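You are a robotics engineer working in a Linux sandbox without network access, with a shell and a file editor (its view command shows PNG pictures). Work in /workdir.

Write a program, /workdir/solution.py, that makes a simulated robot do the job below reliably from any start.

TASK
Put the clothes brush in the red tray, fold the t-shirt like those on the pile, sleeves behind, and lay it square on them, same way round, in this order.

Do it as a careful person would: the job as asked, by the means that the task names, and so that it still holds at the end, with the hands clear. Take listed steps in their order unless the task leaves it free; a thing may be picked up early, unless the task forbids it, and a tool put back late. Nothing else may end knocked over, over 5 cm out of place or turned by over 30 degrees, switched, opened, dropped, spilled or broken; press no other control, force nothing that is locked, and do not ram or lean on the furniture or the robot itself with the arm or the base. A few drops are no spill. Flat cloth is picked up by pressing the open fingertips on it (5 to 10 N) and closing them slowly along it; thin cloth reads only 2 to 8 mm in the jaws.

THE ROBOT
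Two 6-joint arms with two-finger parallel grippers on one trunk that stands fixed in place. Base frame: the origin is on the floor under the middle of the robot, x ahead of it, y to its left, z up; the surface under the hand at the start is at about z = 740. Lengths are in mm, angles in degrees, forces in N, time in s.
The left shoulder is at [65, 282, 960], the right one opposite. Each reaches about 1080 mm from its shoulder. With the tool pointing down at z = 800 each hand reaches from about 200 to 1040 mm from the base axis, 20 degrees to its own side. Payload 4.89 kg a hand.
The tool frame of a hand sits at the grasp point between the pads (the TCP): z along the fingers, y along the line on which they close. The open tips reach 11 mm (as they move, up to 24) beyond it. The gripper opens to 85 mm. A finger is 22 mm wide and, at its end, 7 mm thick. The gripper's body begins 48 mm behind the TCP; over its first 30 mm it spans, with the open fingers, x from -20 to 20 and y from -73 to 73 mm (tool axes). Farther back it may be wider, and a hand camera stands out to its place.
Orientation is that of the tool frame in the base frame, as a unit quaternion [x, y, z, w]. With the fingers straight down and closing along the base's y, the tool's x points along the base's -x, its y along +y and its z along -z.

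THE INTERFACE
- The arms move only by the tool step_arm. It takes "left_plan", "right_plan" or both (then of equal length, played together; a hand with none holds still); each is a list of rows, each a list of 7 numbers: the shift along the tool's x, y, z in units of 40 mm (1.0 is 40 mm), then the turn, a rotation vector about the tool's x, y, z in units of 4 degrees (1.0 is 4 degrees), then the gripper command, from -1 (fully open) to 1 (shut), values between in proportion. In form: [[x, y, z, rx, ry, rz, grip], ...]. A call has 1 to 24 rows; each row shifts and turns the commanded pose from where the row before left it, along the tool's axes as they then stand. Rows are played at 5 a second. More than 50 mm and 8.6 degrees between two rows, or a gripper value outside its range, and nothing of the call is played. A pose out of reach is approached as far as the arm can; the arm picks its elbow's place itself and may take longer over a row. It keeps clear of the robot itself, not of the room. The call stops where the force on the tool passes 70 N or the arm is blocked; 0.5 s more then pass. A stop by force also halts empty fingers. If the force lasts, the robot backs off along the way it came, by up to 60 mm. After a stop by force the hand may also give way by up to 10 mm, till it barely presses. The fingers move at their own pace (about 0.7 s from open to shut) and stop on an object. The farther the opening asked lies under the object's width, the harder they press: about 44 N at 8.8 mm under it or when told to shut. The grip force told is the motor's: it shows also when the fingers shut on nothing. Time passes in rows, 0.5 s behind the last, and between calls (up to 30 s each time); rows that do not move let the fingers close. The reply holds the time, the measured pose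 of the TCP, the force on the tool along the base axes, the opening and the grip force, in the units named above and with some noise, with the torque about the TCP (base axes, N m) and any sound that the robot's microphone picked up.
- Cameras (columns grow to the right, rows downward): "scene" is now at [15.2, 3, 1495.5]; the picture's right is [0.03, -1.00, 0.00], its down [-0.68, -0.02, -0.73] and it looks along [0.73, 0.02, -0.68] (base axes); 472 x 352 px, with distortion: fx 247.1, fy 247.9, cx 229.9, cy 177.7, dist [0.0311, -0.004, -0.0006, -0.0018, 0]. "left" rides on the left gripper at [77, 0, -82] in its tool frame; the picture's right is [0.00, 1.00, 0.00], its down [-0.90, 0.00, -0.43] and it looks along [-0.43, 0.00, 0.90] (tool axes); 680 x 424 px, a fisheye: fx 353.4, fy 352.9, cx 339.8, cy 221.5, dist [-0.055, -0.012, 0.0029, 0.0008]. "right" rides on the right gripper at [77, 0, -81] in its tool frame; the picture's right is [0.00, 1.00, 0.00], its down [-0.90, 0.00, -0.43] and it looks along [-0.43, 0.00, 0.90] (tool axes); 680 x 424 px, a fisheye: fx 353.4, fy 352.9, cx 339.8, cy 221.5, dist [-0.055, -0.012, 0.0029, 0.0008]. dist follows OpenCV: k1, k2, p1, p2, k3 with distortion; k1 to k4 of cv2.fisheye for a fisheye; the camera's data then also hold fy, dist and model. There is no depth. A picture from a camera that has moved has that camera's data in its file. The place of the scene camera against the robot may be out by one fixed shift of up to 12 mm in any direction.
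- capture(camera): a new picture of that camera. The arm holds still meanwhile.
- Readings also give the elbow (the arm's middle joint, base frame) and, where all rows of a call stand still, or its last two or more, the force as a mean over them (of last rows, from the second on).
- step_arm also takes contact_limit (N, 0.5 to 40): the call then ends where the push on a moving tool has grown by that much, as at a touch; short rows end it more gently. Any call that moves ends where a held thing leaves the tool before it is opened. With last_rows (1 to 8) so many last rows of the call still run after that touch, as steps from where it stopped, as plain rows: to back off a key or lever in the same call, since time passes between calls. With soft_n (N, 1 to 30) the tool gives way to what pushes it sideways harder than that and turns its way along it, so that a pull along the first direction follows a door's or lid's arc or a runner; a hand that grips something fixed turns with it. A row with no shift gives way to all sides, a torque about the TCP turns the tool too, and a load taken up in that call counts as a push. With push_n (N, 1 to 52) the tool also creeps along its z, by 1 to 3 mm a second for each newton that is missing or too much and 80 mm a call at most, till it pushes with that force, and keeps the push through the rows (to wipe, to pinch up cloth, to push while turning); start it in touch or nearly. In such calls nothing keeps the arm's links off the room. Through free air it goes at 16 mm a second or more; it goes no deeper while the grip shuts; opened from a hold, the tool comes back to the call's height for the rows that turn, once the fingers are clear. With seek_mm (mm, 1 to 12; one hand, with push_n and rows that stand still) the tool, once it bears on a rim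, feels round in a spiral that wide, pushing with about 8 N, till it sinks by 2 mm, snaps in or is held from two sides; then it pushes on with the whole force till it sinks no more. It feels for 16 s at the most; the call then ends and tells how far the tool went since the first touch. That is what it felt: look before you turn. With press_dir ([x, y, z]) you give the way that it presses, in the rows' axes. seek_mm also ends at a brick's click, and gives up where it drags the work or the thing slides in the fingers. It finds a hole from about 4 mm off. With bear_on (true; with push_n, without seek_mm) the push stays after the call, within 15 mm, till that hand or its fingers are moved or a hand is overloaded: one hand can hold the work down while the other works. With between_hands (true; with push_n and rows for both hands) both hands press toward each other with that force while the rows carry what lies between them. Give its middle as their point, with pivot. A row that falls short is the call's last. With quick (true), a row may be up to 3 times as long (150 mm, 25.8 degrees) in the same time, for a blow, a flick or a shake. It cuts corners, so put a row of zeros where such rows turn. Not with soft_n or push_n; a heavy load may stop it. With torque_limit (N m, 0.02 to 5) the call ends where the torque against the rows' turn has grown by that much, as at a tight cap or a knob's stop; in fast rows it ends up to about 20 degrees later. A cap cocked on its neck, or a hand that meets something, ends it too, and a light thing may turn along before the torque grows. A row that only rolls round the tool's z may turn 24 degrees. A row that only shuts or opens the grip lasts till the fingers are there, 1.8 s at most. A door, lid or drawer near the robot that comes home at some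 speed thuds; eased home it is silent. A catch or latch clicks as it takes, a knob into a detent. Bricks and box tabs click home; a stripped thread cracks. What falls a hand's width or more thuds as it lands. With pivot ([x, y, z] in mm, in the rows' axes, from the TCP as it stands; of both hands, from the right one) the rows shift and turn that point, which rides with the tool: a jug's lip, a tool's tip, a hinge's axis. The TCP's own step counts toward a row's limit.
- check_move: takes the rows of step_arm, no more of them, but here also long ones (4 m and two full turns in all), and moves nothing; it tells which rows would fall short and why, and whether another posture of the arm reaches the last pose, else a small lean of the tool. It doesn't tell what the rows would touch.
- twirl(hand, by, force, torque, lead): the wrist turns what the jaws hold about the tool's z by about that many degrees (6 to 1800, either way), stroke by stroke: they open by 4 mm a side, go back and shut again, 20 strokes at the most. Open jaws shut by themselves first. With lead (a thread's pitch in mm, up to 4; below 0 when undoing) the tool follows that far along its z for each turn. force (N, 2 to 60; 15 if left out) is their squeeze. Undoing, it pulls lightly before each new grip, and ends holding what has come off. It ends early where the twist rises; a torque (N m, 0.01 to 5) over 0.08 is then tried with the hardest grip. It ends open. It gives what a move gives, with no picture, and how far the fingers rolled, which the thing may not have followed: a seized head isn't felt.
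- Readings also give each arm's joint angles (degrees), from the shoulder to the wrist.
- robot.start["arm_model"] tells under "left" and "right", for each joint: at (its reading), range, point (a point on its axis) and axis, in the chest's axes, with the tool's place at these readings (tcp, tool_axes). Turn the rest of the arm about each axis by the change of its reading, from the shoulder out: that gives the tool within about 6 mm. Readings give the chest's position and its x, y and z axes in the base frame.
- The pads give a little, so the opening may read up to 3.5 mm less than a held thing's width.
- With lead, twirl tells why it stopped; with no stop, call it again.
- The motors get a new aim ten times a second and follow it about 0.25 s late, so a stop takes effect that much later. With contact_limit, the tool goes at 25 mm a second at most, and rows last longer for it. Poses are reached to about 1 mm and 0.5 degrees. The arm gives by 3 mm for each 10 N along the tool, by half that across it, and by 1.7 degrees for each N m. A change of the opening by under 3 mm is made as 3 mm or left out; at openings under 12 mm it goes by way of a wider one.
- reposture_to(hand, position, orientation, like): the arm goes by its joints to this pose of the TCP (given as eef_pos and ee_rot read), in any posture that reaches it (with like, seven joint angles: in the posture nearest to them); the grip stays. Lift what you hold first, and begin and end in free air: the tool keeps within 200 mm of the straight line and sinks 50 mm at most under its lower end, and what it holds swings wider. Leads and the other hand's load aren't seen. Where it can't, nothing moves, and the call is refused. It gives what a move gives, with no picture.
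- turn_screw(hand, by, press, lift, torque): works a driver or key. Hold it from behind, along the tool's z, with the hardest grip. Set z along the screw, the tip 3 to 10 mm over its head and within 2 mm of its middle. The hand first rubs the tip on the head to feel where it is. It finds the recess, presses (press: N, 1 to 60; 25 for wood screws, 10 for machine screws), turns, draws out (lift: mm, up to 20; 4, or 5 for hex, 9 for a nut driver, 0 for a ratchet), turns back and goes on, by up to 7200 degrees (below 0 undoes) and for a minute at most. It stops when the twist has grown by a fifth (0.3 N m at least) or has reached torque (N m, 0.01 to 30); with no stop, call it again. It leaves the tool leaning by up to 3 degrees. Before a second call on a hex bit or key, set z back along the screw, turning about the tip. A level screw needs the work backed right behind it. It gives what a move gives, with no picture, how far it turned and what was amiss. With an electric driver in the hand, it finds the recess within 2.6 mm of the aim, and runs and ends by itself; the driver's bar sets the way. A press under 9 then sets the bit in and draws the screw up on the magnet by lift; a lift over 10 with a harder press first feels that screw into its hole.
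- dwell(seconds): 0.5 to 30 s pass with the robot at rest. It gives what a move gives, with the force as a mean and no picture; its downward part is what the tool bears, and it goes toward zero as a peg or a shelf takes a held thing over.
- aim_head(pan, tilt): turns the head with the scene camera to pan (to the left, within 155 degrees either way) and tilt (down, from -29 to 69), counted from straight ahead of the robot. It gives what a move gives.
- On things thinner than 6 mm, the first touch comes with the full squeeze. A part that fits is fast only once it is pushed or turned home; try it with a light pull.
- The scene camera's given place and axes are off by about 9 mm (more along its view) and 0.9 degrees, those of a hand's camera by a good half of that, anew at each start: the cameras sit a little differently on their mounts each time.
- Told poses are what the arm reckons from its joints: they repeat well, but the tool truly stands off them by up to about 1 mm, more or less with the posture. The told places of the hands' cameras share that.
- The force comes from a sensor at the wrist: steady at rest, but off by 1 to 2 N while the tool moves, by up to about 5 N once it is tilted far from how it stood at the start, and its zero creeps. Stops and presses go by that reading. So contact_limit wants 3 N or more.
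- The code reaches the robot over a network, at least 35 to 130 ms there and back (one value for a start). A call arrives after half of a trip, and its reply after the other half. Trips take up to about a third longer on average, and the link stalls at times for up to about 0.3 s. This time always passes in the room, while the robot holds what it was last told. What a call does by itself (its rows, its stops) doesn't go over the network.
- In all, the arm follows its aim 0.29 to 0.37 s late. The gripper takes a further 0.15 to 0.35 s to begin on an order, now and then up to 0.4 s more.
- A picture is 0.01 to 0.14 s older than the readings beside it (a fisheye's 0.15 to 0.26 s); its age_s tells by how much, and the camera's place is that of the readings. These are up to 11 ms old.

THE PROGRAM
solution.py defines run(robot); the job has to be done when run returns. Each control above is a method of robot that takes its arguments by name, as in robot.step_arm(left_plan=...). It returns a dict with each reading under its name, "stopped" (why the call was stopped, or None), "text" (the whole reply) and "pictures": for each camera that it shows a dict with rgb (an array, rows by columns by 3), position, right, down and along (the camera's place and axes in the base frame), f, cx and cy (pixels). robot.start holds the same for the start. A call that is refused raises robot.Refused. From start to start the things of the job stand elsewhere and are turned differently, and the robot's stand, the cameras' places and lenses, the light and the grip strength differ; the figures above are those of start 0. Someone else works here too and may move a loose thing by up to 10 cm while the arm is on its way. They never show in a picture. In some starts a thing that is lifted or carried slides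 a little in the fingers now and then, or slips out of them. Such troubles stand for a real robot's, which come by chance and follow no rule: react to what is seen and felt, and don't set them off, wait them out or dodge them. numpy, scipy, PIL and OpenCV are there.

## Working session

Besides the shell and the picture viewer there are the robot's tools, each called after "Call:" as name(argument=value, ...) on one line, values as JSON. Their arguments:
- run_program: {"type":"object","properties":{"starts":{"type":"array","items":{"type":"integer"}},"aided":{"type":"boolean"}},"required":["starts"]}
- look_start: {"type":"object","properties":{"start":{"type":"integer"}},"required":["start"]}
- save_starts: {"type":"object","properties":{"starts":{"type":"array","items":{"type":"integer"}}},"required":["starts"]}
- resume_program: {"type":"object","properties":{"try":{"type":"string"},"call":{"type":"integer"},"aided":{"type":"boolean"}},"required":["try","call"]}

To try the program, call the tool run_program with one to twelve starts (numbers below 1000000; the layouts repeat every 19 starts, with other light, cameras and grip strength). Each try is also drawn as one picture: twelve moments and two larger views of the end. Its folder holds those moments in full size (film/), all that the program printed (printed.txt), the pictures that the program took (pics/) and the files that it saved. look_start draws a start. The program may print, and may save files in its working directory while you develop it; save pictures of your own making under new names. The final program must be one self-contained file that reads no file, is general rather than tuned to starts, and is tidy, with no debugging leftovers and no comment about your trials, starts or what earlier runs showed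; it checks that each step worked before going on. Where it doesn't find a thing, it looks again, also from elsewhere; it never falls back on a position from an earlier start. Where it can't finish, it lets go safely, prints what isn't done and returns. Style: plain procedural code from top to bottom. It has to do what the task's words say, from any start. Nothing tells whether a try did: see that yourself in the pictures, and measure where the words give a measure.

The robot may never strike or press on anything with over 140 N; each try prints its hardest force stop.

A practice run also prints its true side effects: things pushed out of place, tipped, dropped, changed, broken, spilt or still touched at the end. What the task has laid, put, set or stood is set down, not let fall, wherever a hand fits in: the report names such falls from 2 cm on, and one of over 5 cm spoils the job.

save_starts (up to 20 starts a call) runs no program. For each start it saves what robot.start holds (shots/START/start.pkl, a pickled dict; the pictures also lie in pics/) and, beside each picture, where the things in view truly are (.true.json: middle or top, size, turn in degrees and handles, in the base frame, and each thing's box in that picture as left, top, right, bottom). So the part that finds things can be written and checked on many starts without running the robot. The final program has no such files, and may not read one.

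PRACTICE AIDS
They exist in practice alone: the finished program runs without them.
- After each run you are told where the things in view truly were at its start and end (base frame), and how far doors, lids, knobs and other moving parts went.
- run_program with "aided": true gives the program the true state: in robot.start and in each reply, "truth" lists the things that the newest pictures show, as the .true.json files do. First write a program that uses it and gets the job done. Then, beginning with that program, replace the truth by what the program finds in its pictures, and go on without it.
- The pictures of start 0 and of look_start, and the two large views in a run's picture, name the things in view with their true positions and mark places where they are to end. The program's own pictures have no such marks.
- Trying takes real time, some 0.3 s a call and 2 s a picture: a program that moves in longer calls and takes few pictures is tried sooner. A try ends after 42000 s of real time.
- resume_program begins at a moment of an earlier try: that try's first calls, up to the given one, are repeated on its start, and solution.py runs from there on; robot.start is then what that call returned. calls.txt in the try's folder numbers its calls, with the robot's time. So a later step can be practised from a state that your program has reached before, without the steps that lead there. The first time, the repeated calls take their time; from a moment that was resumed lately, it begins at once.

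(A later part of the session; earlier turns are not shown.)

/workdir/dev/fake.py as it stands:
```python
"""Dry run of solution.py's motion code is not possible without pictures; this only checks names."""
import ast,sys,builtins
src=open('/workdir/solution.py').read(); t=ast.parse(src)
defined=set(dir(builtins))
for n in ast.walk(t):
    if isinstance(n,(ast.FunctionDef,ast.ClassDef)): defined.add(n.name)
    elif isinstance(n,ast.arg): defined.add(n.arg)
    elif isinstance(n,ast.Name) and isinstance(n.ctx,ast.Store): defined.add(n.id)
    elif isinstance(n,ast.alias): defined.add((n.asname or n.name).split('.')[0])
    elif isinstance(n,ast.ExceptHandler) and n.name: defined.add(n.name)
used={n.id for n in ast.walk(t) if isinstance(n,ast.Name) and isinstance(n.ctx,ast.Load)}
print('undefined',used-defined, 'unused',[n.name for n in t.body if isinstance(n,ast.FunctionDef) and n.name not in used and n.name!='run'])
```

Call:
run_program(starts=[101,57,59,60,64,68], aided=true)

```text
start 101: the program ran to its end; ended at 620 s after 300 calls; force stops 0; side effects: none; picture: runs/039_start101/film.png
truly, at the start (base frame, mm): clothes brush middle [927.0, -322.0, 795.0], turned -88.0 degrees; tee caddy top [797.0, 445.0, 744.0], turned -85.0 degrees; teal t-shirt middle [893.0, -12.0, 784.0], its own corners (two of the hem, then the upper outer ends) [[885.0, 82.0, 743.0], [911.0, -23.0, 742.0], [767.0, 68.0, 752.0], [952.0, 57.0, 741.0]], the middle of its top edge [861.0, -121.0, 744.0], 12% lying open; folded teal t-shirt middle [934.0, -341.0, 769.0], turned -102.0 degrees; folded teal t-shirt middle [929.0, -334.0, 750.0], turned -105.0 degrees
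truly, at the end (base frame, mm): clothes brush middle [804.0, 467.0, 760.0], turned -85.0 degrees; tee caddy top [799.0, 446.0, 744.0], turned -85.0 degrees; teal t-shirt middle [920.0, -349.0, 789.0], its own corners (two of the hem, then the upper outer ends) [[1046.0, -367.0, 781.0], [1039.0, -440.0, 781.0], [972.0, -317.0, 794.0], [967.0, -374.0, 780.0]], the middle of its top edge [1107.0, -371.0, 781.0], 30% lying open; red tray middle [799.0, 446.0, 757.0], turned -85.0 degrees
forced refold
The shirt isn't done yet: the hold is lost.
The shirt lies folded on the pile: 5 mm off centre, -1 degrees askew, edges up to 6 mm out.
Done.

start 57: the program ran to its end; ended at 328 s after 168 calls; force stops 0; side effects: none; picture: runs/039_start57/film.png
truly, at the start (base frame, mm): clothes brush middle [912.0, -353.0, 795.0], turned -80.0 degrees; tee caddy top [804.0, 438.0, 744.0], turned -97.0 degrees; teal t-shirt middle [847.0, -29.0, 784.0], its own corners (two of the hem, then the upper outer ends) [[855.0, -122.0, 743.0], [829.0, -18.0, 742.0], [972.0, -109.0, 752.0], [788.0, -97.0, 741.0]], the middle of its top edge [879.0, 81.0, 744.0], 12% lying open; red tray middle [804.0, 438.0, 757.0], turned -97.0 degrees; face cloth middle [638.0, -803.0, 743.0], its own corners [[740.0, -681.0, 744.0], [523.0, -698.0, 743.0], [539.0, -917.0, 743.0], [756.0, -900.0, 743.0]], 100% lying open; brush cap middle [520.0, -960.0, 779.0], turned 180.0 degrees; brush cap middle [465.0, -990.0, 779.0], turned 180.0 degrees; settled polish bottle middle [520.0, -960.0, 765.0], turned 180.0 degrees; settled polish bottle middle [465.0, -990.0, 765.0], turned 180.0 degrees
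truly, at the end (base frame, mm): clothes brush middle [809.0, 451.0, 760.0], turned -95.0 degrees; tee caddy top [805.0, 436.0, 744.0], turned -96.0 degrees; teal t-shirt middle [912.0, -365.0, 789.0], its own corners (two of the hem, then the upper outer ends) [[1053.0, -359.0, 781.0], [1043.0, -430.0, 781.0], [970.0, -324.0, 789.0], [962.0, -415.0, 780.0]], the middle of its top edge [1094.0, -369.0, 781.0], 30% lying open; red tray middle [805.0, 436.0, 757.0], turned -96.0 degrees
The shirt lies folded on the pile: 11 mm off centre, 1 degrees askew, edges up to 6 mm out.
Done.

start 59: the program ran to its end; ended at 436 s after 209 calls; force stops 0; side effects: none; picture: runs/039_start59/film.png
truly, at the start (base frame, mm): clothes brush middle [912.0, -307.0, 795.0], turned -80.0 degrees; tee caddy top [822.0, 452.0, 744.0], turned -73.0 degrees; teal t-shirt middle [893.0, -12.0, 784.0], its own corners (two of the hem, then the upper outer ends) [[885.0, 82.0, 743.0], [911.0, -23.0, 742.0], [767.0, 68.0, 752.0], [952.0, 57.0, 741.0]], the middle of its top edge [861.0, -121.0, 744.0], 12% lying open; folded teal t-shirt middle [922.0, -326.0, 769.0], turned -94.0 degrees; folded teal t-shirt middle [916.0, -320.0, 750.0], turned -97.0 degrees; red tray middle [822.0, 452.0, 757.0], turned -73.0 degrees
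truly, at the end (base frame, mm): clothes brush middle [823.0, 456.0, 760.0], turned -72.0 degrees; tee caddy top [824.0, 449.0, 744.0], turned -72.0 degrees; teal t-shirt middle [909.0, -321.0, 789.0], its own corners (two of the hem, then the upper outer ends) [[1062.0, -279.0, 781.0], [1043.0, -369.0, 781.0], [938.0, -274.0, 789.0], [976.0, -371.0, 780.0]], the middle of its top edge [1083.0, -337.0, 781.0], 29% lying open; red tray middle [824.0, 449.0, 757.0], turned -72.0 degrees
forced refold
The shirt lies folded on the pile: 7 mm off centre, -4 degrees askew, edges up to 4 mm out.
Done.

start 60: the program ran to its end; ended at 496 s after 239 calls; force stops 0; side effects: none; picture: runs/039_start60/film.png
truly, at the start (base frame, mm): clothes brush middle [892.0, -370.0, 795.0], turned -89.0 degrees; tee caddy top [839.0, 438.0, 744.0], turned -101.0 degrees; teal t-shirt middle [893.0, -12.0, 784.0], its own corners (two of the hem, then the upper outer ends) [[885.0, 82.0, 743.0], [911.0, -23.0, 742.0], [767.0, 68.0, 752.0], [952.0, 57.0, 741.0]], the middle of its top edge [861.0, -121.0, 744.0], 12% lying open
truly, at the end (base frame, mm): clothes brush middle [841.0, 453.0, 763.0], turned -99.0 degrees; tee caddy top [838.0, 437.0, 747.0], turned -100.0 degrees; teal t-shirt middle [785.0, 207.0, 748.0], its own corners (two of the hem, then the upper outer ends) [[946.0, 460.0, 742.0], [929.0, -10.0, 754.0], [797.0, -31.0, 741.0], [848.0, 346.0, 757.0]], the middle of its top edge [962.0, 206.0, 744.0], 49% lying open; red tray middle [838.0, 438.0, 761.0], turned -100.0 degrees
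The shirt isn't done yet: the hold is lost.
The shirt isn't done yet: the hold is lost.
forced refold
The shirt isn't done yet: dev limit.
Giving up: dev limit.
Not done: the shirt isn't neatly folded on the pile.

start 64: the program ran to its end; ended at 342 s after 177 calls; force stops 0; side effects: none; picture: runs/039_start64/film.png
truly, at the start (base frame, mm): clothes brush middle [889.0, -402.0, 795.0], turned -70.0 degrees; tee caddy top [830.0, 446.0, 744.0], turned -75.0 degrees; teal t-shirt middle [847.0, -28.0, 784.0], its own corners (two of the hem, then the upper outer ends) [[855.0, -122.0, 743.0], [829.0, -18.0, 742.0], [973.0, -109.0, 752.0], [788.0, -97.0, 741.0]], the middle of its top edge [879.0, 81.0, 744.0], 12% lying open; folded teal t-shirt middle [902.0, -418.0, 769.0], turned -83.0 degrees; folded teal t-shirt middle [895.0, -413.0, 750.0], turned -86.0 degrees
truly, at the end (base frame, mm): clothes brush middle [828.0, 462.0, 760.0], turned -74.0 degrees; tee caddy top [833.0, 447.0, 744.0], turned -75.0 degrees; teal t-shirt middle [884.0, -419.0, 790.0], its own corners (two of the hem, then the upper outer ends) [[1018.0, -356.0, 781.0], [1014.0, -459.0, 782.0], [916.0, -364.0, 800.0], [950.0, -445.0, 780.0]], the middle of its top edge [1060.0, -396.0, 781.0], 29% lying open; red tray middle [833.0, 447.0, 757.0], turned -75.0 degrees
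Looking for the brush again: the brush isn't in the hand.
The shirt lies folded on the pile: 4 mm off centre, -2 degrees askew, edges up to 10 mm out.
Done.

start 68: the program ran to its end; ended at 411 s after 207 calls; force stops 0; side effects: none; picture: runs/039_start68/film.png
truly, at the start (base frame, mm): clothes brush middle [868.0, -351.0, 795.0], turned -65.0 degrees; tee caddy top [790.0, 432.0, 744.0], turned -71.0 degrees; teal t-shirt middle [893.0, -12.0, 784.0], its own corners (two of the hem, then the upper outer ends) [[885.0, 82.0, 743.0], [911.0, -23.0, 742.0], [767.0, 68.0, 752.0], [952.0, 57.0, 741.0]], the middle of its top edge [861.0, -121.0, 744.0], 12% lying open; folded teal t-shirt middle [883.0, -366.0, 769.0], turned -79.0 degrees; folded teal t-shirt middle [876.0, -362.0, 750.0], turned -82.0 degrees; red tray middle [790.0, 432.0, 757.0], turned -71.0 degrees
truly, at the end (base frame, mm): clothes brush middle [787.0, 449.0, 760.0], turned -72.0 degrees; tee caddy top [791.0, 432.0, 744.0], turned -71.0 degrees; teal t-shirt middle [862.0, -372.0, 789.0], its own corners (two of the hem, then the upper outer ends) [[994.0, -293.0, 781.0], [992.0, -366.0, 781.0], [904.0, -310.0, 790.0], [909.0, -419.0, 780.0]], the middle of its top edge [1030.0, -324.0, 781.0], 29% lying open; red tray middle [791.0, 432.0, 757.0], turned -71.0 degrees
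forced refold
The shirt lies folded on the pile: 3 mm off centre, 2 degrees askew, edges up to 6 mm out.
Done.
```

```bash
cd /workdir/dev; ls; ls ../runs | tail -20; python3 turns.py '039_*' | head -200
```

```text
base.py
build.sh
cam.py
e1.py
e10.py
e11.py
e2.py
e3.py
e4.py
e5.py
e6.py
e7.py
e8.py
e9.py
exp.sh
fake.py
final_037.py
fold.py
fold_016.py
fold_022.py
fold_old.py
k1.py
k2.py
k3.py
kin.py
laid.py
laid2.py
laid3.py
last.py
lg.sh
mk.sh
mock.py
nt.py
rig.py
sheet.py
src
st1.py
stack.py
state
t1.py
t2.py
t3.py
t4.py
t5.py
t6.py
t7.py
t8.py
tools.py
turns.py
unf.py
unf_016.py
unf_022.py
unf_old.py
vis.py
x1.py
x2.py
x3.py
x4.py
x5.py
xr.py
036_start36
036_start37
037_start101
037_start102
037_start103
037_start104
037_start105
037_start106
038_start102
038_start38
038_start40
038_start41
038_start46
038_start50
039_start101
039_start57
039_start59
039_start60
039_start64
039_start68
== 039_start101 scene [ 0.    0.    0.   -0.75 -0.23 -0.28] 
  hang 753 (723 H1) R S1:16 L H1:30 span 725 side 110 rms2.1/1.04 
    SLEEVES 673 R S1:17 L S2:18 [short 72 69 at 1038 1018 true 588/-47 587/-40] [short 0 0 at 1096 1073 true 626/2 631/12] rms0.9/-1.65 rms1.1/2.31 hem 631 631 half 0.7 362 
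  >> forced refold 
  hang 780 (708 H1) R S1:19 L H1:28 span 666 side 108 rms5.0/7.64 
  hang 485 (488 S1) R H2:52 L S1:18 span 467 side -252 
  hang 746 (636 S1) R H1:62 L S1:34 span 599 side -140 
  hang 780 (750 H2) 
  >> The shirt isn't done yet: the hold is lost. 
  hang 539 (553 S2) R H2:213 L S2:45 span 548 side -59 
  hang 780 (685 N) R H1:30 L N:77 span 704 side -22 rms3.8/-26.13 
  hang 780 (772 H2) R S2:15 L H2:23 span 709 side 153 rms2.2/-4.95 
  hang 780 (758 H1) R S1:30 L H1:33 span 745 side 123 rms1.4/-1.13 
    SLEEVES 692 R S1:27 L S2:12 [short 63 63 at 1040 1015 true 587/-36 591/-31] [short -6 -6 at 1091 1066 true 631/4 636/9] rms1.1/-2.82 rms1.0/2.02 hem 640 636 half -0.9 367 
  stack: left 141.0 144.0 right 144.0 148.0 near 186.0 188.0 far 176.0 shift [5. 4.] turn -1.1 
  >> The shirt lies folded on the pile: 5 mm off centre, -1 degrees askew, edges up to 6 mm  
  >> Done.
== 039_start57 scene [0.   0.   0.   0.1  0.51 0.04] 
  hang 458 (388 S1) R N:305 L H2:28 span 350 side -133 
  hang 729 (714 H1) R S1:27 L H1:30 span 733 side 97 rms2.2/5.17 
    SLEEVES 670 R S1:28 L S2:14 [short 78 66 at 1036 1017 true 594/-53 588/-28] [short -3 -9 at 1099 1070 true 624/2 643/7] rms0.9/2.26 rms1.0/3.9 hem 624 646 half -2.4 365 
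  stack: left 144.0 148.0 right 138.0 144.0 near 178.0 182.0 far 172.0 shift [ 8. 11.] turn 0.7 
  >> The shirt lies folded on the pile: 11 mm off centre, 1 degrees askew, edges up to 6 mm  
  >> Done.
== 039_start59 scene [ 0.    0.    0.   -1.21 -0.28 -0.39] 
  hang 780 (715 H1) R S1:20 L H1:37 span 715 side 109 rms2.0/1.99 
    SLEEVES 679 R S1:20 L S2:16 [short 75 66 at 1037 1017 true 588/-49 591/-38] [short 3 6 at 1097 1070 true 624/2 632/5] rms1.0/-2.94 rms1.2/2.32 hem 634 632 half 4.3 351 
  >> forced refold 
  hang 780 (728 H1) R S1:6 L H1:34 span 702 side 60 rms3.4/25.45 
  hang 780 (790 S2) R H2:28 L S2:26 span 739 side -108 rms2.2/2.82 
    SLEEVES 714 R S1:17 L S2:26 [short 60 69 at 1036 1017 true 602/1 589/-39] [short -9 9 at 1084 1072 true 658/2 617/7] rms0.7/-8.48 rms1.0/-4.03 hem 669 617 half 0.6 349 
  stack: left 144.0 146.0 right 142.0 146.0 near 182.0 184.0 far 166.0 shift [-0.  7.] turn -4.4 
  >> The shirt lies folded on the pile: 7 mm off centre, -4 degrees askew, edges up to 4 mm  
  >> Done.
== 039_start60 scene [ 0.    0.    0.   -0.2  -0.68  0.02] 
  hang 780 (709 H1) R S1:20 L H1:41 span 721 side 97 rms2.0/3.19 
    SLEEVES 673 R S1:21 L S2:17 [short 72 60 at 1038 1020 true 588/-49 591/-29] [short 0 -6 at 1096 1068 true 622/2 639/11] rms0.9/-1.3 rms0.9/3.88 hem 629 639 
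  >> The shirt isn't done yet: the hold is lost. 
  hang 386 (380 S2) R H1:207 L S2:25 span 391 side -150 
  hang 780 (759 H1) R S1:26 L H1:5 span 708 side 182 rms1.6/-3.56 
    SLEEVES 704 R S1:25 L S2:18 [short 78 81 at 1038 1017 true 595/-50 586/-61] [short -3 -3 at 1100 1082 true 627/2 624/3] rms0.9/0.64 rms0.9/3.26 hem 624 634 
  >> The shirt isn't done yet: the hold is lost. 
  hang 461 (410 S1) R H2:220 L S2:45+N:48 span 426 side 25 
  hang 746 (742 H1) R S1:27 L H1:35+S2:71 span 714 side 67 rms2.8/-17.64 
  hang 780 (793 S2) R H2:18 L S2:28 span 746 side -106 rms1.7/-0.16 
    SLEEVES 700 R S1:18 L S2:27 [short 57 60 at 1039 1019 true 594/-7 592/-43] [short -6 3 at 1084 1067 true 650/2 613/3] rms0.8/-6.7 rms0.9/-2.7 hem 657 613 half 1.8 349 
  >> forced refold 
  >> The shirt isn't done yet: dev limit. 
  >> Giving up: dev limit. 
  >> Not done: the shirt isn't neatly folded on the pile.
== 039_start64 
  >> Looking for the brush again: the brush isn't in the hand. scene [ 0.    0.    0.   -0.56  0.44 -0.19] 
  hang 437 (365 H2) R N:281 L H2:25 span 344 side -142 
  hang 780 (725 H1) R S1:12 L H1:30 span 735 side 105 rms1.8/-2.88 
    SLEEVES 726 R S1:11 L S2:17 [short 60 60 at 1038 1019 true 585/-29 594/-21] [short 0 -3 at 1086 1066 true 631/2 640/8] rms1.0/-1.36 rms0.8/2.24 hem 638 640 half 1.7 354 
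  stack: left 142.0 148.0 right 144.0 152.0 near 182.0 184.0 far 162.0 shift [-4. -3.] turn -1.7 
  >> The shirt lies folded on the pile: 4 mm off centre, -2 degrees askew, edges up to 10 mm 
  >> Done.
== 039_start68 scene [ 0.    0.    0.   -1.13 -0.1  -0.43] 
  hang 776 (714 H1) R S1:20 L H1:32 span 726 side 113 rms2.5/2.14 
    SLEEVES 671 R S1:19 L S2:16 [short 90 81 at 1037 1017 true 585/-56 583/-46] [short 0 -3 at 1109 1082 true 636/2 640/11] rms1.0/-1.59 rms1.2/2.27 hem 636 641 half -0.1 370 
  >> forced refold 
  hang 780 (716 H1) R S1:26 L H1:31 span 680 side 48 rms3.1/-18.23 
  hang 780 (762 S2) R H2:38 L S2:38 span 696 side -102 rms3.6/1.34 
    SLEEVES 662 R S1:17 L S2:28 [short 63 69 at 1039 1016 true 591/-15 589/-43] [short 0 9 at 1089 1072 true 649/2 621/2] rms1.0/-3.98 rms0.7/0.2 hem 647 632 half 0.1 356 
  stack: left 136.0 140.0 right 142.0 148.0 near 182.0 184.0 far 160.0 shift [-3. -0.] turn 1.5 
  >> The shirt lies folded on the pile: 3 mm off centre, 2 degrees askew, edges up to 6 mm o 
  >> Done.
```

```bash
cd /workdir/dev; wc -l src/*; cat build.sh; cat src/a_head.py
```

```text
  290 src/a_head.py
  415 src/b_vision.py
  581 src/c_job.py
   40 src/d_dev.py
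 1326 total
#!/bin/bash
# build.sh dev|final
cd /workdir/dev/src
if [ "$1" = dev ]; then cat a_head.py b_vision.py c_job.py d_dev.py | grep -v "# FINAL$" > ../../solution.py
else cat a_head.py b_vision.py c_job.py | grep -v "# DEV$" | sed 's/  # FINAL$//' > ../../solution.py; fi
python3 -m py_compile ../../solution.py; cd ..; python3 fake.py
"""Put the clothes brush in the red tray, fold the t-shirt, and lay it square on the pile.

The tray is slid aside to make room, and the pile is slid to where both hands reach it; both are put back at the end.
The crumpled shirt is passed from tip to tip till it hangs by its sleeves, laid out face up, and folded across. Held
along its right fold line, it is then laid on the pile in a zigzag, which folds both sides and the sleeves behind it.

Lengths are in mm and angles in degrees. A flat pose is (x, y, azimuth); a runs along it and b to its left.
"""
import cv2
import numpy as np
from scipy import ndimage, optimize
from scipy.spatial.transform import Rotation as Rot, Slerp

HANDS = ("left", "right")
SIDE = {"left": 1.0, "right": -1.0}
OTHER = {"left": "right", "right": "left"}
X, Y, Z = np.eye(3)
DOWN = np.diag([-1.0, 1.0, -1.0])
OPEN, SHUT = -1.0, 1.0

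# The table's top and front edge, and the top of the pile and of a shirt on it.
TABLE, EDGE, PILE_TOP, STACK_TOP = 740.0, 610.0, 779.0, 798.0
GRID = 3.0

# Shapes of the rigid things: half sizes, corner radius, the heights of their outlines, and how they narrow downward.
PILE = {"half": (182.0, 137.0), "round": 14.0, "top": 777.0, "foot": 745.0, "taper": 0.0}
TRAY = {"half": (92.0, 57.0), "round": 14.0, "top": 774.0, "foot": 742.0, "taper": 9.0}
BRUSH = {"half": (58.0, 18.5), "round": 18.0, "top": 805.0, "foot": 795.0, "taper": 0.0}
TIPPED_BRUSH = {"half": (56.0, 8.0), "round": 7.0, "top": 815.0, "foot": 785.0, "taper": 0.0}

# The shirt: pieces of its outline, its print, and its folds.
SLEEVES = {"left": np.array([(105, 8), (0, 0), (36, -165), (88, -310)], float),
           "right": np.array([(88, 310), (36, 165), (0, 0), (105, -8)], float)}
HEM_CORNERS = {"left": np.array([(310, 6), (0, 0), (0, -200)], float),
               "right": np.array([(0, 200), (0, 0), (310, -6)], float)}
DOT_HUES = ((300, 355), (5, 36), (38, 75), (100, 160), (208, 250))
DOTS_TO_COLLAR = 208.0
HEM_TO_FOLD = 339.0
FOLD_LINE = -146.0
LENGTH, WIDTH = 360.0, 284.0

# Places to work at, chosen by the reach of the arms.
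TRAY_ASIDE = np.array([740.0, 880.0, 10.0])
HEM_X, FLAT_Y = 632.0, 130.0
HALF_FOLD = np.array([645.0, 225.0, -4.0])

# No new attempt at the shirt is begun after so many seconds.
PATIENCE = 2400.0

# What is known: the robot, its last reply, the grips asked for, the cameras' errors, and where the things are.
S = {}


class Trouble(Exception):
    """A step did not go as planned."""


# ---------------------------------------------------------------- geometry

def vec(*numbers):
    return np.array(numbers, float)


def unit(v):
    return v / (np.linalg.norm(v) + 1e-12)


def rot(axis, degrees):
    return Rot.from_rotvec(unit(axis) * np.radians(degrees)).as_matrix()


def heading(degrees):
    return vec(np.cos(np.radians(degrees)), np.sin(np.radians(degrees)), 0)


def azimuth(v):
    return np.degrees(np.arctan2(v[1], v[0]))


def wrap(degrees):
    return (degrees + 180) % 360 - 180


def square(degrees):
    """The azimuth of a thing that looks the same from both ends, taken within 90 degrees of straight ahead."""
    return (degrees + 90) % 180 - 90


def local(P, pose):
    """Points in the axes of a flat pose."""
    return (P[..., :2] - pose[:2]) @ rot(Z, pose[2])[:2, :2]


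def world(pose, a, b, z=TABLE):
    return vec(pose[0], pose[1], z) + a * heading(pose[2]) + b * heading(pose[2] + 90)


def outside_of(P, pose, half, radius=0.0):
    """How far points lie outside a rectangle with round corners."""
    d = np.abs(local(P, pose)) - half + radius
    return np.linalg.norm(np.maximum(d, 0), axis=-1) + np.minimum(d.max(-1), 0) - radius


def off_pile(P):
    return outside_of(P, S["pile"], PILE["half"])


def nearest(P, p):
    return P[np.argmin(np.linalg.norm(P - p, axis=1))]


def farthest(P, way):
    """The tip of the points that lies farthest along a way."""
    reach = P @ way
    return nearest(P, P[reach > reach.max() - 4].mean(0))


# ---------------------------------------------------------------- the arms

def tool(az=0.0, tilt=0.0, spin=0.0):
    """Tool axes that lean from straight down by tilt toward the azimuth az; without spin the jaws close across the lean."""
    return rot(Z, az) @ rot(Y, -tilt) @ DOWN @ rot(Z, spin)


def gap(mm):
    """The gripper command for an opening."""
    return 1.0 - mm / 42.5


def arm_base(h):
    return vec(60, 420 * SIDE[h], 960)


def spare_reach(h, p, R):
    """How much of the arm's length is left at a tool pose; below zero it is out of reach."""
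    wrist = p - 242.0 * R[:, 2] - arm_base(h)
    az = azimuth(wrist) + SIDE[h] * np.degrees(np.arcsin(134.0 / max(np.hypot(*wrist[:2]), 135.0)))
    forearm_end = wrist - 100.0 * unit(np.cross(R[:, 2], heading(az + 90)))
    return 817.0 - np.hypot(forearm_end @ heading(az), forearm_end[2])


def within(h, p, R, axis=None):
    """The pose with the tool leaning outward (about the axis, if given) as little as the arm needs to reach it."""
    across = np.cross((p - arm_base(h)) * vec(1, 1, 0), Z)
    axis = across if axis is None else axis * np.sign(axis @ across)
    leans = [rot(axis, angle) @ R for angle in range(0, 101, 2)]
    return p, leans[np.argmax([min(spare_reach(h, p, Q), 14.0) for Q in leans])]


def reachable(h, p, R):
    """This pose, or one close to it that the arm reaches."""
    if spare_reach(h, p, R) < 4:
        p, R = within(h, p, R)
        p = p + max(4 - spare_reach(h, p, R), 0) * unit(arm_base(h) - p)
    return p, R


def pos(h):
    return np.array(S["reply"][h + "_eef_pos"], float)


def ori(h):
    return Rot.from_quat(S["reply"][h + "_ee_rot"]).as_matrix()


def fingertips(h):
    return pos(h) + 24 * ori(h)[:, 2]


def span():
    return np.linalg.norm(pos("left") - pos("right"))


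def opening(h):
    return S["reply"][h + "_opening"]


def holds(h):
    return S["grip"][h] == SHUT and opening(h) > 0.6


def step(plans, **options):
    """One call of step_arm; plans holds the rows of each hand that moves."""
    try:
        S["reply"] = S["robot"].step_arm(**{h + "_plan": rows for h, rows in plans.items()}, **options)
    except S["robot"].Refused as refusal:
        raise Trouble(f"a move is refused ({refusal})")
    S["grip"].update({h: rows[-1][6] for h, rows in plans.items()})
    return S["reply"]["stopped"] or ""


def rows_for(h, path):
    """Rows that take a hand from where it is through a path of (position, axes, grip)."""
    p, R = pos(h), ori(h)
    rows = []
    for q, Q, grip in path:
        turn = np.degrees(Rot.from_matrix(R.T @ Q).as_rotvec())
        rows.append([float(x) for x in (*R.T @ (q - p) / 40.0, *turn / 4.0, np.clip(grip, -1, 1))])
        p, R = q, Q
    return rows


def between(a, b, t):
    return a[0] + (b[0] - a[0]) * t, Slerp([0, 1], Rot.from_matrix([a[1], b[1]]))(min(t, 1.0)).as_matrix()


def rows_needed(a, b, mm):
    angle = np.degrees(Rot.from_matrix(a[1].T @ b[1]).magnitude())
    return max(np.linalg.norm(b[0] - a[0]) / mm, angle / (0.17 * mm), 0.5)


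def plan(frames, mm):
    """Paths of the hands through key frames."""
    hands = [h for h in HANDS if any(h in frame for frame in frames)]
    now = {h: (pos(h), ori(h), S["grip"][h]) for h in hands}
    paths = {h: [now[h]] for h in hands}
    for frame in frames:
        goal = {h: [old if new is None else new for old, new in zip(now[h], (*frame.get(h, ()), None, None, None))]
                for h in hands}
        n = frame.get("rows") or int(np.ceil(max(rows_needed(now[h], goal[h], frame.get("mm", mm)) for h in hands)))
        for t in np.arange(1, n + 1) / n:
            row = {h: reachable(h, *between(now[h], goal[h], t)) if h in frame else paths[h][-1] for h in hands}
            parts = int(np.ceil(max(rows_needed(paths[h][-1], row[h], 145.0) for h in hands)))
            for h in hands:
                paths[h] += [(*between(paths[h][-1], row[h], (i + 1) / parts), goal[h][2]) for i in range(parts)]
        now = goal
    return {h: path[1:] for h, path in paths.items()}


def go(*frames, **options):
    """Move through key frames, and raise Trouble if a hand loses its hold or, with no options given, doesn't get there.

    A frame gives (position, axes, grip) for each hand that moves; what is None or left out stays as it is.
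    Its "mm" is the longest way a row, or its "rows" the number of rows.
    """
    paths = plan(frames, 40.0 if options else 100.0)
    for first in range(0, len(next(iter(paths.values()))), 24):
        parts = {h: path[first:first + 24] for h, path in paths.items()}
        plans = {h: rows_for(h, part) for h, part in parts.items()}
        rows = np.vstack(list(plans.values()))
        quick = np.linalg.norm(rows[:, :3], axis=1).max() > 1.24 or np.linalg.norm(rows[:, 3:6], axis=1).max() > 2.13
        held = [h for h, part in parts.items() if holds(h) and all(grip == SHUT for _, _, grip in part)]
        stopped = step(plans, **options, **({"quick": True} if quick else {}))
        miss = max(np.linalg.norm(pos(h) - part[-1][0]) for h, part in parts.items())
        log(f"   rows {len(rows) // len(plans)} quick {quick} clock {S['reply']['clock']} miss {miss:.0f}", stopped)  # DEV
        if "left the tool" in stopped or not all(map(holds, held)):
            raise Trouble("the hold is lost")
        if options and stopped:
            return
        if not options and (stopped or miss > 25):
            raise Trouble(stopped or "a hand fell short")


def wait(rows=1):
    """A frame in which both hands stand still."""
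    return {"left": (), "right": (), "rows": rows}


def rest(*hands):
    """A frame that takes hands out of the way, open."""
    return {**{h: (vec(560, 20 + 500 * SIDE[h], 1080), tool(0, 10), OPEN) for h in hands}, "mm": 130}


def hover(h, spot, az=0.0, height=250.0):
    """Where a hand that is turned to the azimuth az sees a spot of the table, clear of its own fingers."""
    p = vec(spot[0], spot[1], TABLE + height)
    for _ in range(8):
        R = within(h, p, tool(az))[1]
        eye, sight = p + R @ vec(77, 0, -82), R @ vec(-0.23, 0, 1)
        p[:2] += 0.35 * (spot[:2] - (eye + sight * (TABLE - eye[2]) / sight[2])[:2])
    return (*within(h, p, tool(az)), OPEN)


def let_go(h, width, rise=110):
    go({h: (None, None, gap(width)), "rows": 1}, {h: (pos(h) + 40 * Z,), "mm": 40}, {h: (pos(h) + rise * Z,)})


def lower_to_touch(h, z):
    """Set down what the hand holds; it should touch with the hand at about the height z."""
    go({h: (vec(*pos(h)[:2], z - 12),)}, contact_limit=4)


def drag(h, p, az, grip, shift, force):
    """Press the fingertips on the point p of a thing and slide it over the table."""
    R = within(h, p + 80 * Z, tool(az), heading(az + 90))[1]
    go({h: (p + 80 * Z, R, grip)}, {h: (p + 32 * Z,), "mm": 30}, {h: (p + (8 if grip == OPEN else 24) * Z,), "mm": 8})
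    go({h: (), "rows": 2}, {h: (pos(h) + shift + 3 * unit(shift),), "mm": 18}, push_n=force, press_dir=list(-R[2]))
    step({h: rows_for(h, [(pos(h) + 30 * Z, R, grip)])})
```

```bash
cd /workdir/dev; cat src/b_vision.py
```

```text
# ---------------------------------------------------------------- the cameras

def project(pic, P, widest=1.15):
    """Pixels of points; those out of sight get pixels far outside the picture."""
    d = P - pic["position"]
    x, y, z = d @ pic["right"], d @ pic["down"], d @ pic["along"]
    k = pic["dist"]
    if pic["model"] == "fisheye":
        r = np.hypot(x, y) + 1e-9
        t = np.arctan2(r, z)
        s = t * (1 + k[0] * t**2 + k[1] * t**4 + k[2] * t**6 + k[3] * t**8) / r
        u, v = x * s, y * s
        seen = t < widest
    else:
        seen = (z > 1) & (np.hypot(x, y) < 1.9 * z)
        x, y = x / np.maximum(z, 1), y / np.maximum(z, 1)
        r2 = x * x + y * y
        s = 1 + k[0] * r2 + k[1] * r2**2 + k[4] * r2**3
        u = x * s + 2 * k[2] * x * y + k[3] * (r2 + 2 * x * x)
        v = y * s + k[2] * (r2 + 2 * y * y) + 2 * k[3] * x * y
    uv = np.stack([u * pic["f"] + pic["cx"], v * pic["fy"] + pic["cy"]], -1)
    return np.where(seen[..., None], uv, -1000.0)


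def rays(pic, uv):
    """Sight lines through a list of pixels."""
    K = np.array([[pic["f"], 0, pic["cx"]], [0, pic["fy"], pic["cy"]], [0, 0, 1]])
    undistort = cv2.fisheye.undistortPoints if pic["model"] == "fisheye" else cv2.undistortPoints
    n = undistort(np.array(uv, float).reshape(-1, 1, 2), K, np.array(pic["dist"], float))[:, 0]
    return n[:, :1] * pic["right"] + n[:, 1:] * pic["down"] + pic["along"]


def remount(pic, error):
    """A camera's place, and the turn of its axes, when it sits off its mount by this shift and turn (its own axes)."""
    axes = np.column_stack([pic["right"], pic["down"], pic["along"]])
    return pic["position"] + axes @ error[:3], Rot.from_rotvec(axes @ np.radians(error[3:])).as_matrix()


def hidden_by(h, pic):
    """Pixels of a hand's camera that show its own fingers or lie at the rim of the lens."""
    v, u = np.indices(pic["rgb"].shape[:2])
    hidden = (np.hypot(u - pic["cx"], v - pic["cy"]) > 0.95 * pic["f"]).astype(np.uint8)
    half = opening(h) / 2
    tip = 27 - 0.3 * half
    boxes = ((14, (half - 2, half + 13), (-25, tip)), (17, (half - 2, half + 32), (-50, tip - 44)), (20, (-2, 75), (-60, -46)))
    for x, ys, zs in boxes:
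        for side in (-1, 1):
            box = np.array([(a, side * b, c) for a in (-x, x) for b in ys for c in zs]) @ ori(h).T + pos(h)
            cv2.fillConvexPoly(hidden, cv2.convexHull(project(pic, box, 1.5).astype(np.int32)), 1)
    hidden[:2] = hidden[-2:] = hidden[:, :2] = hidden[:, -2:] = 1
    return hidden > 0


def look(camera):
    """A new picture, with the camera's place corrected, its colours, and for a hand what it can't see."""
    shot = S["robot"].capture(camera=camera)  # DEV
    S["truth"] = shot.get("truth")  # DEV
    pic = shot["pictures"][camera]  # DEV
    pic = S["robot"].capture(camera=camera)["pictures"][camera]  # FINAL
    if camera in S["mount"]:
        pic["position"], turn = remount(pic, S["mount"][camera])
        pic.update({axis: turn @ pic[axis] for axis in ("right", "down", "along")})
    pic["smooth"] = cv2.GaussianBlur(pic["rgb"].astype(np.float32) / 255, (0, 0), 0.8)
    pic["hsv"] = cv2.split(cv2.cvtColor(pic["smooth"], cv2.COLOR_RGB2HSV))
    pic["hidden"] = hidden_by(camera, pic) if camera in HANDS else np.zeros(pic["rgb"].shape[:2], bool)
    if camera in HANDS: open("tools.txt", "a").write(f"{camera} {opening(camera)}\n")  # DEV
    return pic


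def view(h, spot, height=430.0):
    go({h: hover(h, spot, 0, height), "mm": 130}, {h: (), "rows": 1})
    return look(h)


def sample(image, uv, outside=False):
    u, v = np.rint(uv[..., 0]).astype(int), np.rint(uv[..., 1]).astype(int)
    inside = (u >= 0) & (v >= 0) & (u < image.shape[1]) & (v < image.shape[0])
    return np.where(inside, image[np.clip(v, 0, image.shape[0] - 1), np.clip(u, 0, image.shape[1] - 1)], outside)


def ground(z, mm, front=440.0):
    """Points of a level grid over the table."""
    x, y = np.meshgrid(np.arange(front, 1300, mm), np.arange(-700, 1000, mm), indexing="ij")
    return np.stack([x, y, np.full_like(x, z)], -1)


def patch(pose, a, b, z):
    """Points of a level grid in the axes of a flat pose."""
    return world(pose, a[:, None, None], b[None, :, None], z)


def largest(mask):
    labels = ndimage.label(mask)[0]
    return labels == np.bincount(labels.ravel(), minlength=2)[1:].argmax() + 1


# ---------------------------------------------------------------- colours

def teal(pic):
    hue, sat, val = pic["hsv"]
    return ndimage.binary_opening((hue > 150) & (hue < 199) & (sat > 0.25) & (sat * val > 0.025), np.ones((2, 2)))


def cloth(pic):
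    """Teal fabric with its print."""
    return ndimage.binary_fill_holes(ndimage.binary_closing(np.pad(teal(pic), 3, "edge"), iterations=2))[3:-3, 3:-3]


def red(pic):
    hue, sat, val = pic["hsv"]
    return ndimage.binary_fill_holes(((hue < 18) | (hue > 345)) & (sat > 0.55) & (val > 0.12))


def brown(pic):
    """The brush's wood, which is redder than the table's and less red than the tray."""
    hue, sat, val = pic["hsv"]
    fabric = cloth(pic)
    redness = np.log((pic["smooth"][..., 0] + 0.01) / (pic["smooth"][..., 1] + 0.01))
    uv = project(pic, ground(TABLE, 15, EDGE + 20)[:35, 15:])
    bare = sample(~fabric & ~pic["hidden"] & (hue > 20) & (hue < 110), uv)
    table = np.median(sample(redness, uv)[bare]) if bare.any() else 0.1
    wood = (hue > 3) & (hue < 36) & (val > 0.08) & np.where(fabric, sat > 0.3, redness > table + 0.16)
    tray = ndimage.binary_dilation(ndimage.binary_opening(red(pic), iterations=12), np.ones((3, 3)), iterations=6)
    return ndimage.binary_fill_holes(ndimage.binary_opening(wood & ~tray, iterations=2))


# ---------------------------------------------------------------- finding the rigid things

def rim_rays(pic, mask, shape, pose):
    """Sight lines to the part of the mask's rim that belongs to a thing at about this pose."""
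    fine = cv2.resize(mask.astype(np.uint8), None, fx=3, fy=3, interpolation=cv2.INTER_NEAREST)
    rims = cv2.findContours(fine, cv2.RETR_EXTERNAL, cv2.CHAIN_APPROX_NONE)[0]
    uv = (np.vstack([rim[::3, 0] for rim in rims if len(rim) > 60] + [np.zeros((1, 2))]) - 1) / 3
    d = rays(pic, uv)[~sample(ndimage.binary_dilation(pic["hidden"], iterations=3), uv, True)]
    d = d[d[:, 2] < -0.05]
    d = d * (shape["top"] - pic["position"][2]) / d[:, 2:]
    close = np.abs(outside_of(pic["position"] + d, pose, shape["half"], shape["round"])) < 12 + 0.2 * shape["half"][1]
    if shape is PILE:
        close &= local(pic["position"] + d, pose)[:, 0] < 135
    return d[close]


def misfit(eye, rim, shape, pose):
    """How far sight lines pass outside a thing."""
    top, foot = (eye + rim * (shape[level] - eye[2]) / rim[:, 2:] for level in ("top", "foot"))
    half = np.array(shape["half"])
    return np.minimum(outside_of(top, pose, half, shape["round"]), outside_of(foot, pose, half - shape["taper"], shape["round"]))


def collar_way(pic, pose):
    """Azimuth of a folded shirt's collar end: the white lettering lies in the other half."""
    hue, sat, val = pic["hsv"]
    a = np.arange(-130, 131, 3.0)
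    uv = project(pic, patch(pose, a, np.arange(-90, 91, 3.0), PILE["top"]))
    white = sample((sat < 0.25) & (val > np.median(sample(val, uv))) & ~pic["hidden"], uv).sum(1)
    return wrap(pose[2] + (180 if white.sum() > 60 and white @ a > 0 else 0))


def find(pic, mask, shape, near=None):
    """The flat pose of a thing of known shape that shows as the mask, or None."""
    half, mm = np.array(shape["half"]), 4.0 if shape["half"][0] > 80 else 2.0
    G = ground(shape["top"], mm)
    if near is not None:
        i, j = np.nonzero(np.abs(G[..., :2] - near[:2]).max(-1) < half[0] + 190)
        G = G[i.min():i.max(), j.min():j.max()]
    uv = project(pic, G)
    votes = np.where(sample(pic["hidden"], uv, True), 0, 2.0 * sample(mask, uv) - 1).astype(np.float32)
    n = int(np.hypot(*half) * 1.25 / mm)
    window = np.stack(np.meshgrid(*[np.arange(-n, n + 1) * mm] * 2, indexing="ij"), -1)
    guesses = []
    for az in np.arange(-90, 90, 7.5):
        d = outside_of(window, vec(0, 0, az), half, shape["round"])
        inner, band = d < 0, (d > 0.08 * half[1]) & (d < 0.35 * half[1])
        kernel = (inner / inner.sum() - 0.6 * band / band.sum()).astype(np.float32)
        score = cv2.filter2D(votes, -1, kernel, borderType=cv2.BORDER_CONSTANT)
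        guesses.append((score.max(), *G.reshape(-1, 3)[score.argmax(), :2], az))
    if max(guesses)[0] < 0.8:
        return None
    pose = vec(*max(guesses)[1:])
    if shape is PILE:
        pose[2] = collar_way(pic, pose)
    rim = rim_rays(pic, mask, shape, pose)
    if len(rim) < 30:
        return None

    def errors(q):
        return np.append(misfit(pic["position"], rim, shape, q) - q[3], 0.1 * np.sqrt(len(rim)) * q[3])

    return optimize.least_squares(errors, np.append(pose, 0), loss="soft_l1", f_scale=1.5).x[:3]


def pile_in(pic):
    return find(pic, cloth(pic), PILE, S.get("pile"))


def tray_in(pic):
    """The tray's pose and whether the brush lies in it, or None."""
    pose = find(pic, red(pic), TRAY)
    if pose is None:
        return None
    hue, sat, val = pic["hsv"]
    wood = (hue > 11) & (hue < 36) & (sat > 0.35) & ~pic["hidden"]
    inside = patch(pose, np.arange(-72, 73, 3.0), np.arange(-40, 41, 3.0), 770)
    return pose, sample(wood, project(pic, inside)).mean() > 0.07


def brush_in(pic):
    """The brush's pose, upright or on its side, and the level that it lies on; or None."""
    wood = brown(pic)
    for shape in (BRUSH, TIPPED_BRUSH):
        for level in (PILE_TOP, TABLE):
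            pose = find(pic, wood, {**shape, **{k: shape[k] + level - PILE_TOP for k in ("top", "foot")}})
            if pose is not None and pose[0] > EDGE and (off_pile(pose) < 0) == (level == PILE_TOP):
                return pose, level
    return None


def search(name, finder, hand, spot, height=430.0):
    """Look for a thing at a spot, then all over the table."""
    for h, where in [(hand, spot)] + [(h, (850, y * SIDE[h])) for y in (400, 50, 700) for h in HANDS]:
        found = finder(view(h, where, height))
        if found is not None:
            return found
        log("  not seen:", name, h, where)  # DEV
        go(rest(*HANDS))
        height = 430.0
    raise Trouble(f"the {name} isn't found")


def see_pile():
    S["pile"] = search("pile", pile_in, "right", S["pile"][:2] - (70, 0))
    log("  pile", S["pile"].round(1), truths("folded teal t-shirt"))  # DEV
    return S["pile"]


def see_tray():
    """Find the tray anew; returns whether the brush lies in it."""
    S["tray"], filled = search("tray", tray_in, "left", S["tray"], 300)
    log("  tray", S["tray"].round(1), filled, truths("red tray"))  # DEV
    return filled


def calibrate(h, colour, shape, pose):
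    """Find how a hand's camera really sits on its mount, from several views of one rigid thing."""
    views = []
    for back, side, rise, spin in ((70, 0, 110, 0), (30, 60, 300, 85), (0, -50, 130, -70), (30, -60, 300, -85), (150, 0, 350, 0)):
        p = vec(pose[0] - back, pose[1] + side, shape["top"] + rise)
        go({h: within(h, p, tool(0, 10, spin)), "mm": 130}, {h: (), "rows": 2})
        pic = look(h)
        pose = pose if views else find(pic, colour(pic), shape, pose)
        if pose is None:
            return False
        views.append((pic, rim_rays(pic, colour(pic), shape, pose)[::2]))

    def errors(q):
        parts = [q[:3] / 3.0, q[3:6] / 0.3, q[9:] / 3.0]
        for pic, rim in views:
            eye, turn = remount(pic, q[:6])
            e = misfit(eye, rim @ turn.T, shape, q[6:9]) - q[9] - q[10] * np.linalg.norm(rim, axis=1) / pic["f"]
            parts.append(np.sign(e) * np.sqrt(np.log1p(e * e)) * 8 / np.sqrt(len(rim) + 16))
        return np.concatenate(parts)

    fit = optimize.least_squares(errors, np.concatenate([np.zeros(6), pose, np.zeros(2)]))
    log("calibrated", h, fit.x.round(1), "cost", round(fit.cost, 1), [len(rim) for _, rim in views])  # DEV
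    if min(len(rim) for _, rim in views) > 15 and np.abs(fit.x[:3]).max() < 20 and np.abs(fit.x[3:6]).max() < 1.6:
        S["mount"][h] = fit.x[:6]
    return h in S["mount"]


def calibrate_scene():
    """Turn the scene camera's axes so that it sees the tray where the left hand's camera does."""
    for attempt in range(3):
        before = S["tray"]
        go(rest(*HANDS))
        pic = look("scene")
        pose = find(pic, red(pic), TRAY, before)
        see_tray()
        if pose is not None and np.linalg.norm((S["tray"] - before)[:2]) < 8:
            seen, true = (unit(vec(*p[:2], TRAY["top"]) - pic["position"]) for p in (pose, before))
            turn = np.array([pic["right"], pic["down"], pic["along"]]) @ np.cross(seen, true)
            S["mount"]["scene"] = vec(0, 0, 0, *np.degrees(turn))
            log("calibrated scene", S["mount"]["scene"].round(2))  # DEV
            return


# ---------------------------------------------------------------- seeing the shirt

def pile_cover(pic):
    """Where the pile shows in a picture."""
    box = [patch(S["pile"], np.linspace(-200, 200, 9), np.linspace(-155, 155, 9), z) for z in (TABLE - 2, PILE_TOP + 6)]
    uv = project(pic, np.reshape(box, (-1, 3)), 1.5)
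    uv = uv[uv[:, 0] > -900]
    cover = np.zeros(pic["rgb"].shape[:2], np.uint8)
    if len(uv) > 2:
        cv2.fillConvexPoly(cover, cv2.convexHull(uv.astype(np.int32)), 1)
    return ndimage.binary_dilation(cover, iterations=2 if pic["model"] == "fisheye" else 6)


def shirt_map(pic, z=TABLE + 4):
    """A grid over the table, the part of it that the shirt covers, and the part that can't be seen."""
    G = ground(z, GRID, EDGE - 24)
    uv = project(pic, G)
    unseen = sample(pic["hidden"] | pile_cover(pic), uv, True)
    return G, largest(ndimage.binary_opening(sample(cloth(pic), uv) & ~unseen)), unseen


def can_pinch(h, P):
    """Which points of the table a hand reaches with little lean, clear of the pile and the table's edge."""
    return (np.linalg.norm((P - arm_base(h))[..., :2], axis=-1) < 995) & (off_pile(P) > 35) & (P[..., 0] > EDGE + 10)


def shirt_in(pic):
    """A point well inside the shirt and the hand that reaches it, or None."""
    G, shirt, _ = shirt_map(pic)
    inner = ndimage.binary_erosion(shirt, iterations=7)
    for h in ("right", "left"):
        P = G[inner & can_pinch(h, G)]
        if len(P) > 30:
            return nearest(P, P.mean(0)), h
    return None


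def silhouette(G):
    """The points of a grid at which the scene camera sees the shirt. Bright teal is a cap on one of the robot's joints."""
    pic = look("scene")
    fabric = cloth(pic) & (pic["hsv"][2] < 0.92) & ~pile_cover(pic)
    shirt = largest(ndimage.binary_opening(sample(fabric, project(pic, G)), iterations=2))
    if shirt.sum() < 200:
        raise Trouble("the shirt isn't seen from the head")
    return G[shirt]


def lowest_tip(x, y):
    """The lowest tip of the shirt, which hangs over about this spot."""
    ys, zs = np.meshgrid(y + np.arange(-420, 421, GRID), np.arange(TABLE - 100, 1500, GRID))
    P = silhouette(np.stack([np.full_like(ys, x), ys, zs], -1))
    return vec(*P[P[:, 2] < P[:, 2].min() + 15, :2].mean(0), P[:, 2].min())


def edge_along(P, origin, way):
    """Where a line from the origin along a way leaves the points."""
    on_line = P[np.linalg.norm(np.cross(P - origin, way), axis=1) < 2 * GRID]
    if not len(on_line):
        raise Trouble("the shirt's edge isn't seen")
    return origin + way * np.max((on_line - origin) @ way)


def on_cloth(pose, a, b):
    """Like world, for a pose whose fourth number is the shear of the fabric."""
    return world(pose, a, b + pose[3] * a)


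def match(pic, line, az, spread, tolerance):
    """The pose of a piece of the shirt's outline, which has the cloth on its left and is turned to about az; or None."""
    G, shirt, unseen = shirt_map(pic)
    rim = shirt & ndimage.binary_dilation(~shirt & ~unseen)
    if not rim.any():
        return None
    distance = ndimage.distance_transform_edt(~rim)
    depth = GRID * ndimage.gaussian_filter(np.where(shirt, 0.5 + distance, 0.5 - distance), 0.6)
    P = np.vstack([np.linspace(a, b, max(5, int(np.linalg.norm(b - a) / 14)), endpoint=False) for a, b in zip(line, line[1:])])
    along = np.gradient(P, axis=0)
    inward = along[:, ::-1] * (-1, 1) / np.linalg.norm(along, axis=1, keepdims=True)

    def at(grid, Q):
        return ndimage.map_coordinates(grid, np.moveaxis((Q[..., :2] - G[0, 0, :2]) / GRID, -1, 0), order=1, mode="nearest")

    def errors(q):
        Q = on_cloth(q, P[:, :1], P[:, 1:])
        e = np.where(at(1.0 * unseen, Q) > 0.5, 4.0, at(depth, Q))
        return np.append(5 * np.sign(e) * np.sqrt(np.log1p(e * e / 25)), 60 * q[3])

    spots, guesses = G[distance < 3][::3, :2], []
    for turn in np.arange(az - spread, az + spread + 1, 3.0):
        cost = 0
        for inset in (-6, 6):
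            Q = spots[:, None] + (P + inset * inward) @ rot(Z, turn)[:2, :2].T
            cost += np.minimum(np.abs(at(depth, Q) - inset), 9).mean(1)
        guesses.append((cost.min(), (*spots[cost.argmin()], turn, 0.0)))
    fits = [optimize.least_squares(errors, guess, x_scale=(1, 1, 0.5, 0.01)) for _, guess in sorted(guesses)[:10]]
    fit = min(fits, key=lambda f: f.cost)
    log("  match", fit.x.round(2), "rms", np.sqrt(np.mean(fit.fun**2)).round(1))  # DEV
    return fit.x if np.sqrt(np.mean(fit.fun**2)) < tolerance else None


def shows_print(pic, sleeve, h):
    """Whether any of the print shows beyond the sleeve that lies on this hand's side."""
    val = pic["hsv"][2]
    uv = project(pic, patch(sleeve, np.arange(190, 340, 2.0), -SIDE[h] * np.arange(150, 350, 2.0), TABLE + 4))
    return sample(cloth(pic) & ~teal(pic) & ~pic["hidden"] & (val > np.median(sample(val, uv))), uv).sum() > 12


def print_pose(pic, z, on_pile):
    """The pose of the arc of five dots on the chest, turned toward the collar, on or off the pile; or None."""
    hue, sat, val = pic["hsv"]
    G = ground(z, 2.0)
    uv = project(pic, G)
    chest = sample(cloth(pic) & ~pic["hidden"] & (sat > 0.3), uv) & ((off_pile(G) < 18) == on_pile)
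    hues = sample(hue, uv, 0.0)
    places, dots = [], []
    for place, (low, high) in zip((2, 1, 0, -1, -2), DOT_HUES):
        dot = largest(ndimage.binary_opening(chest & ((hues - low) % 360 < (high - low) % 360), iterations=2))
        if 250 < 4 * dot.sum() < 1400:
            places.append(complex(6.7 - 5.6 * abs(place), 27 * place))
            dots.append(complex(*G[dot].mean(0)[:2]))
    if len(dots) < 3:
        return None
    turn, middle = np.polyfit(places, dots, 1)
    error = np.abs(turn * np.array(places) + middle - dots).max()
    log("  dots", len(dots), np.round(middle), "scale", abs(turn).round(2), "error", error.round(1))  # DEV
    if not 0.85 < abs(turn) < 1.15 or error > 6:
        return None
    return vec(middle.real, middle.imag, np.angle(turn, deg=True))
```

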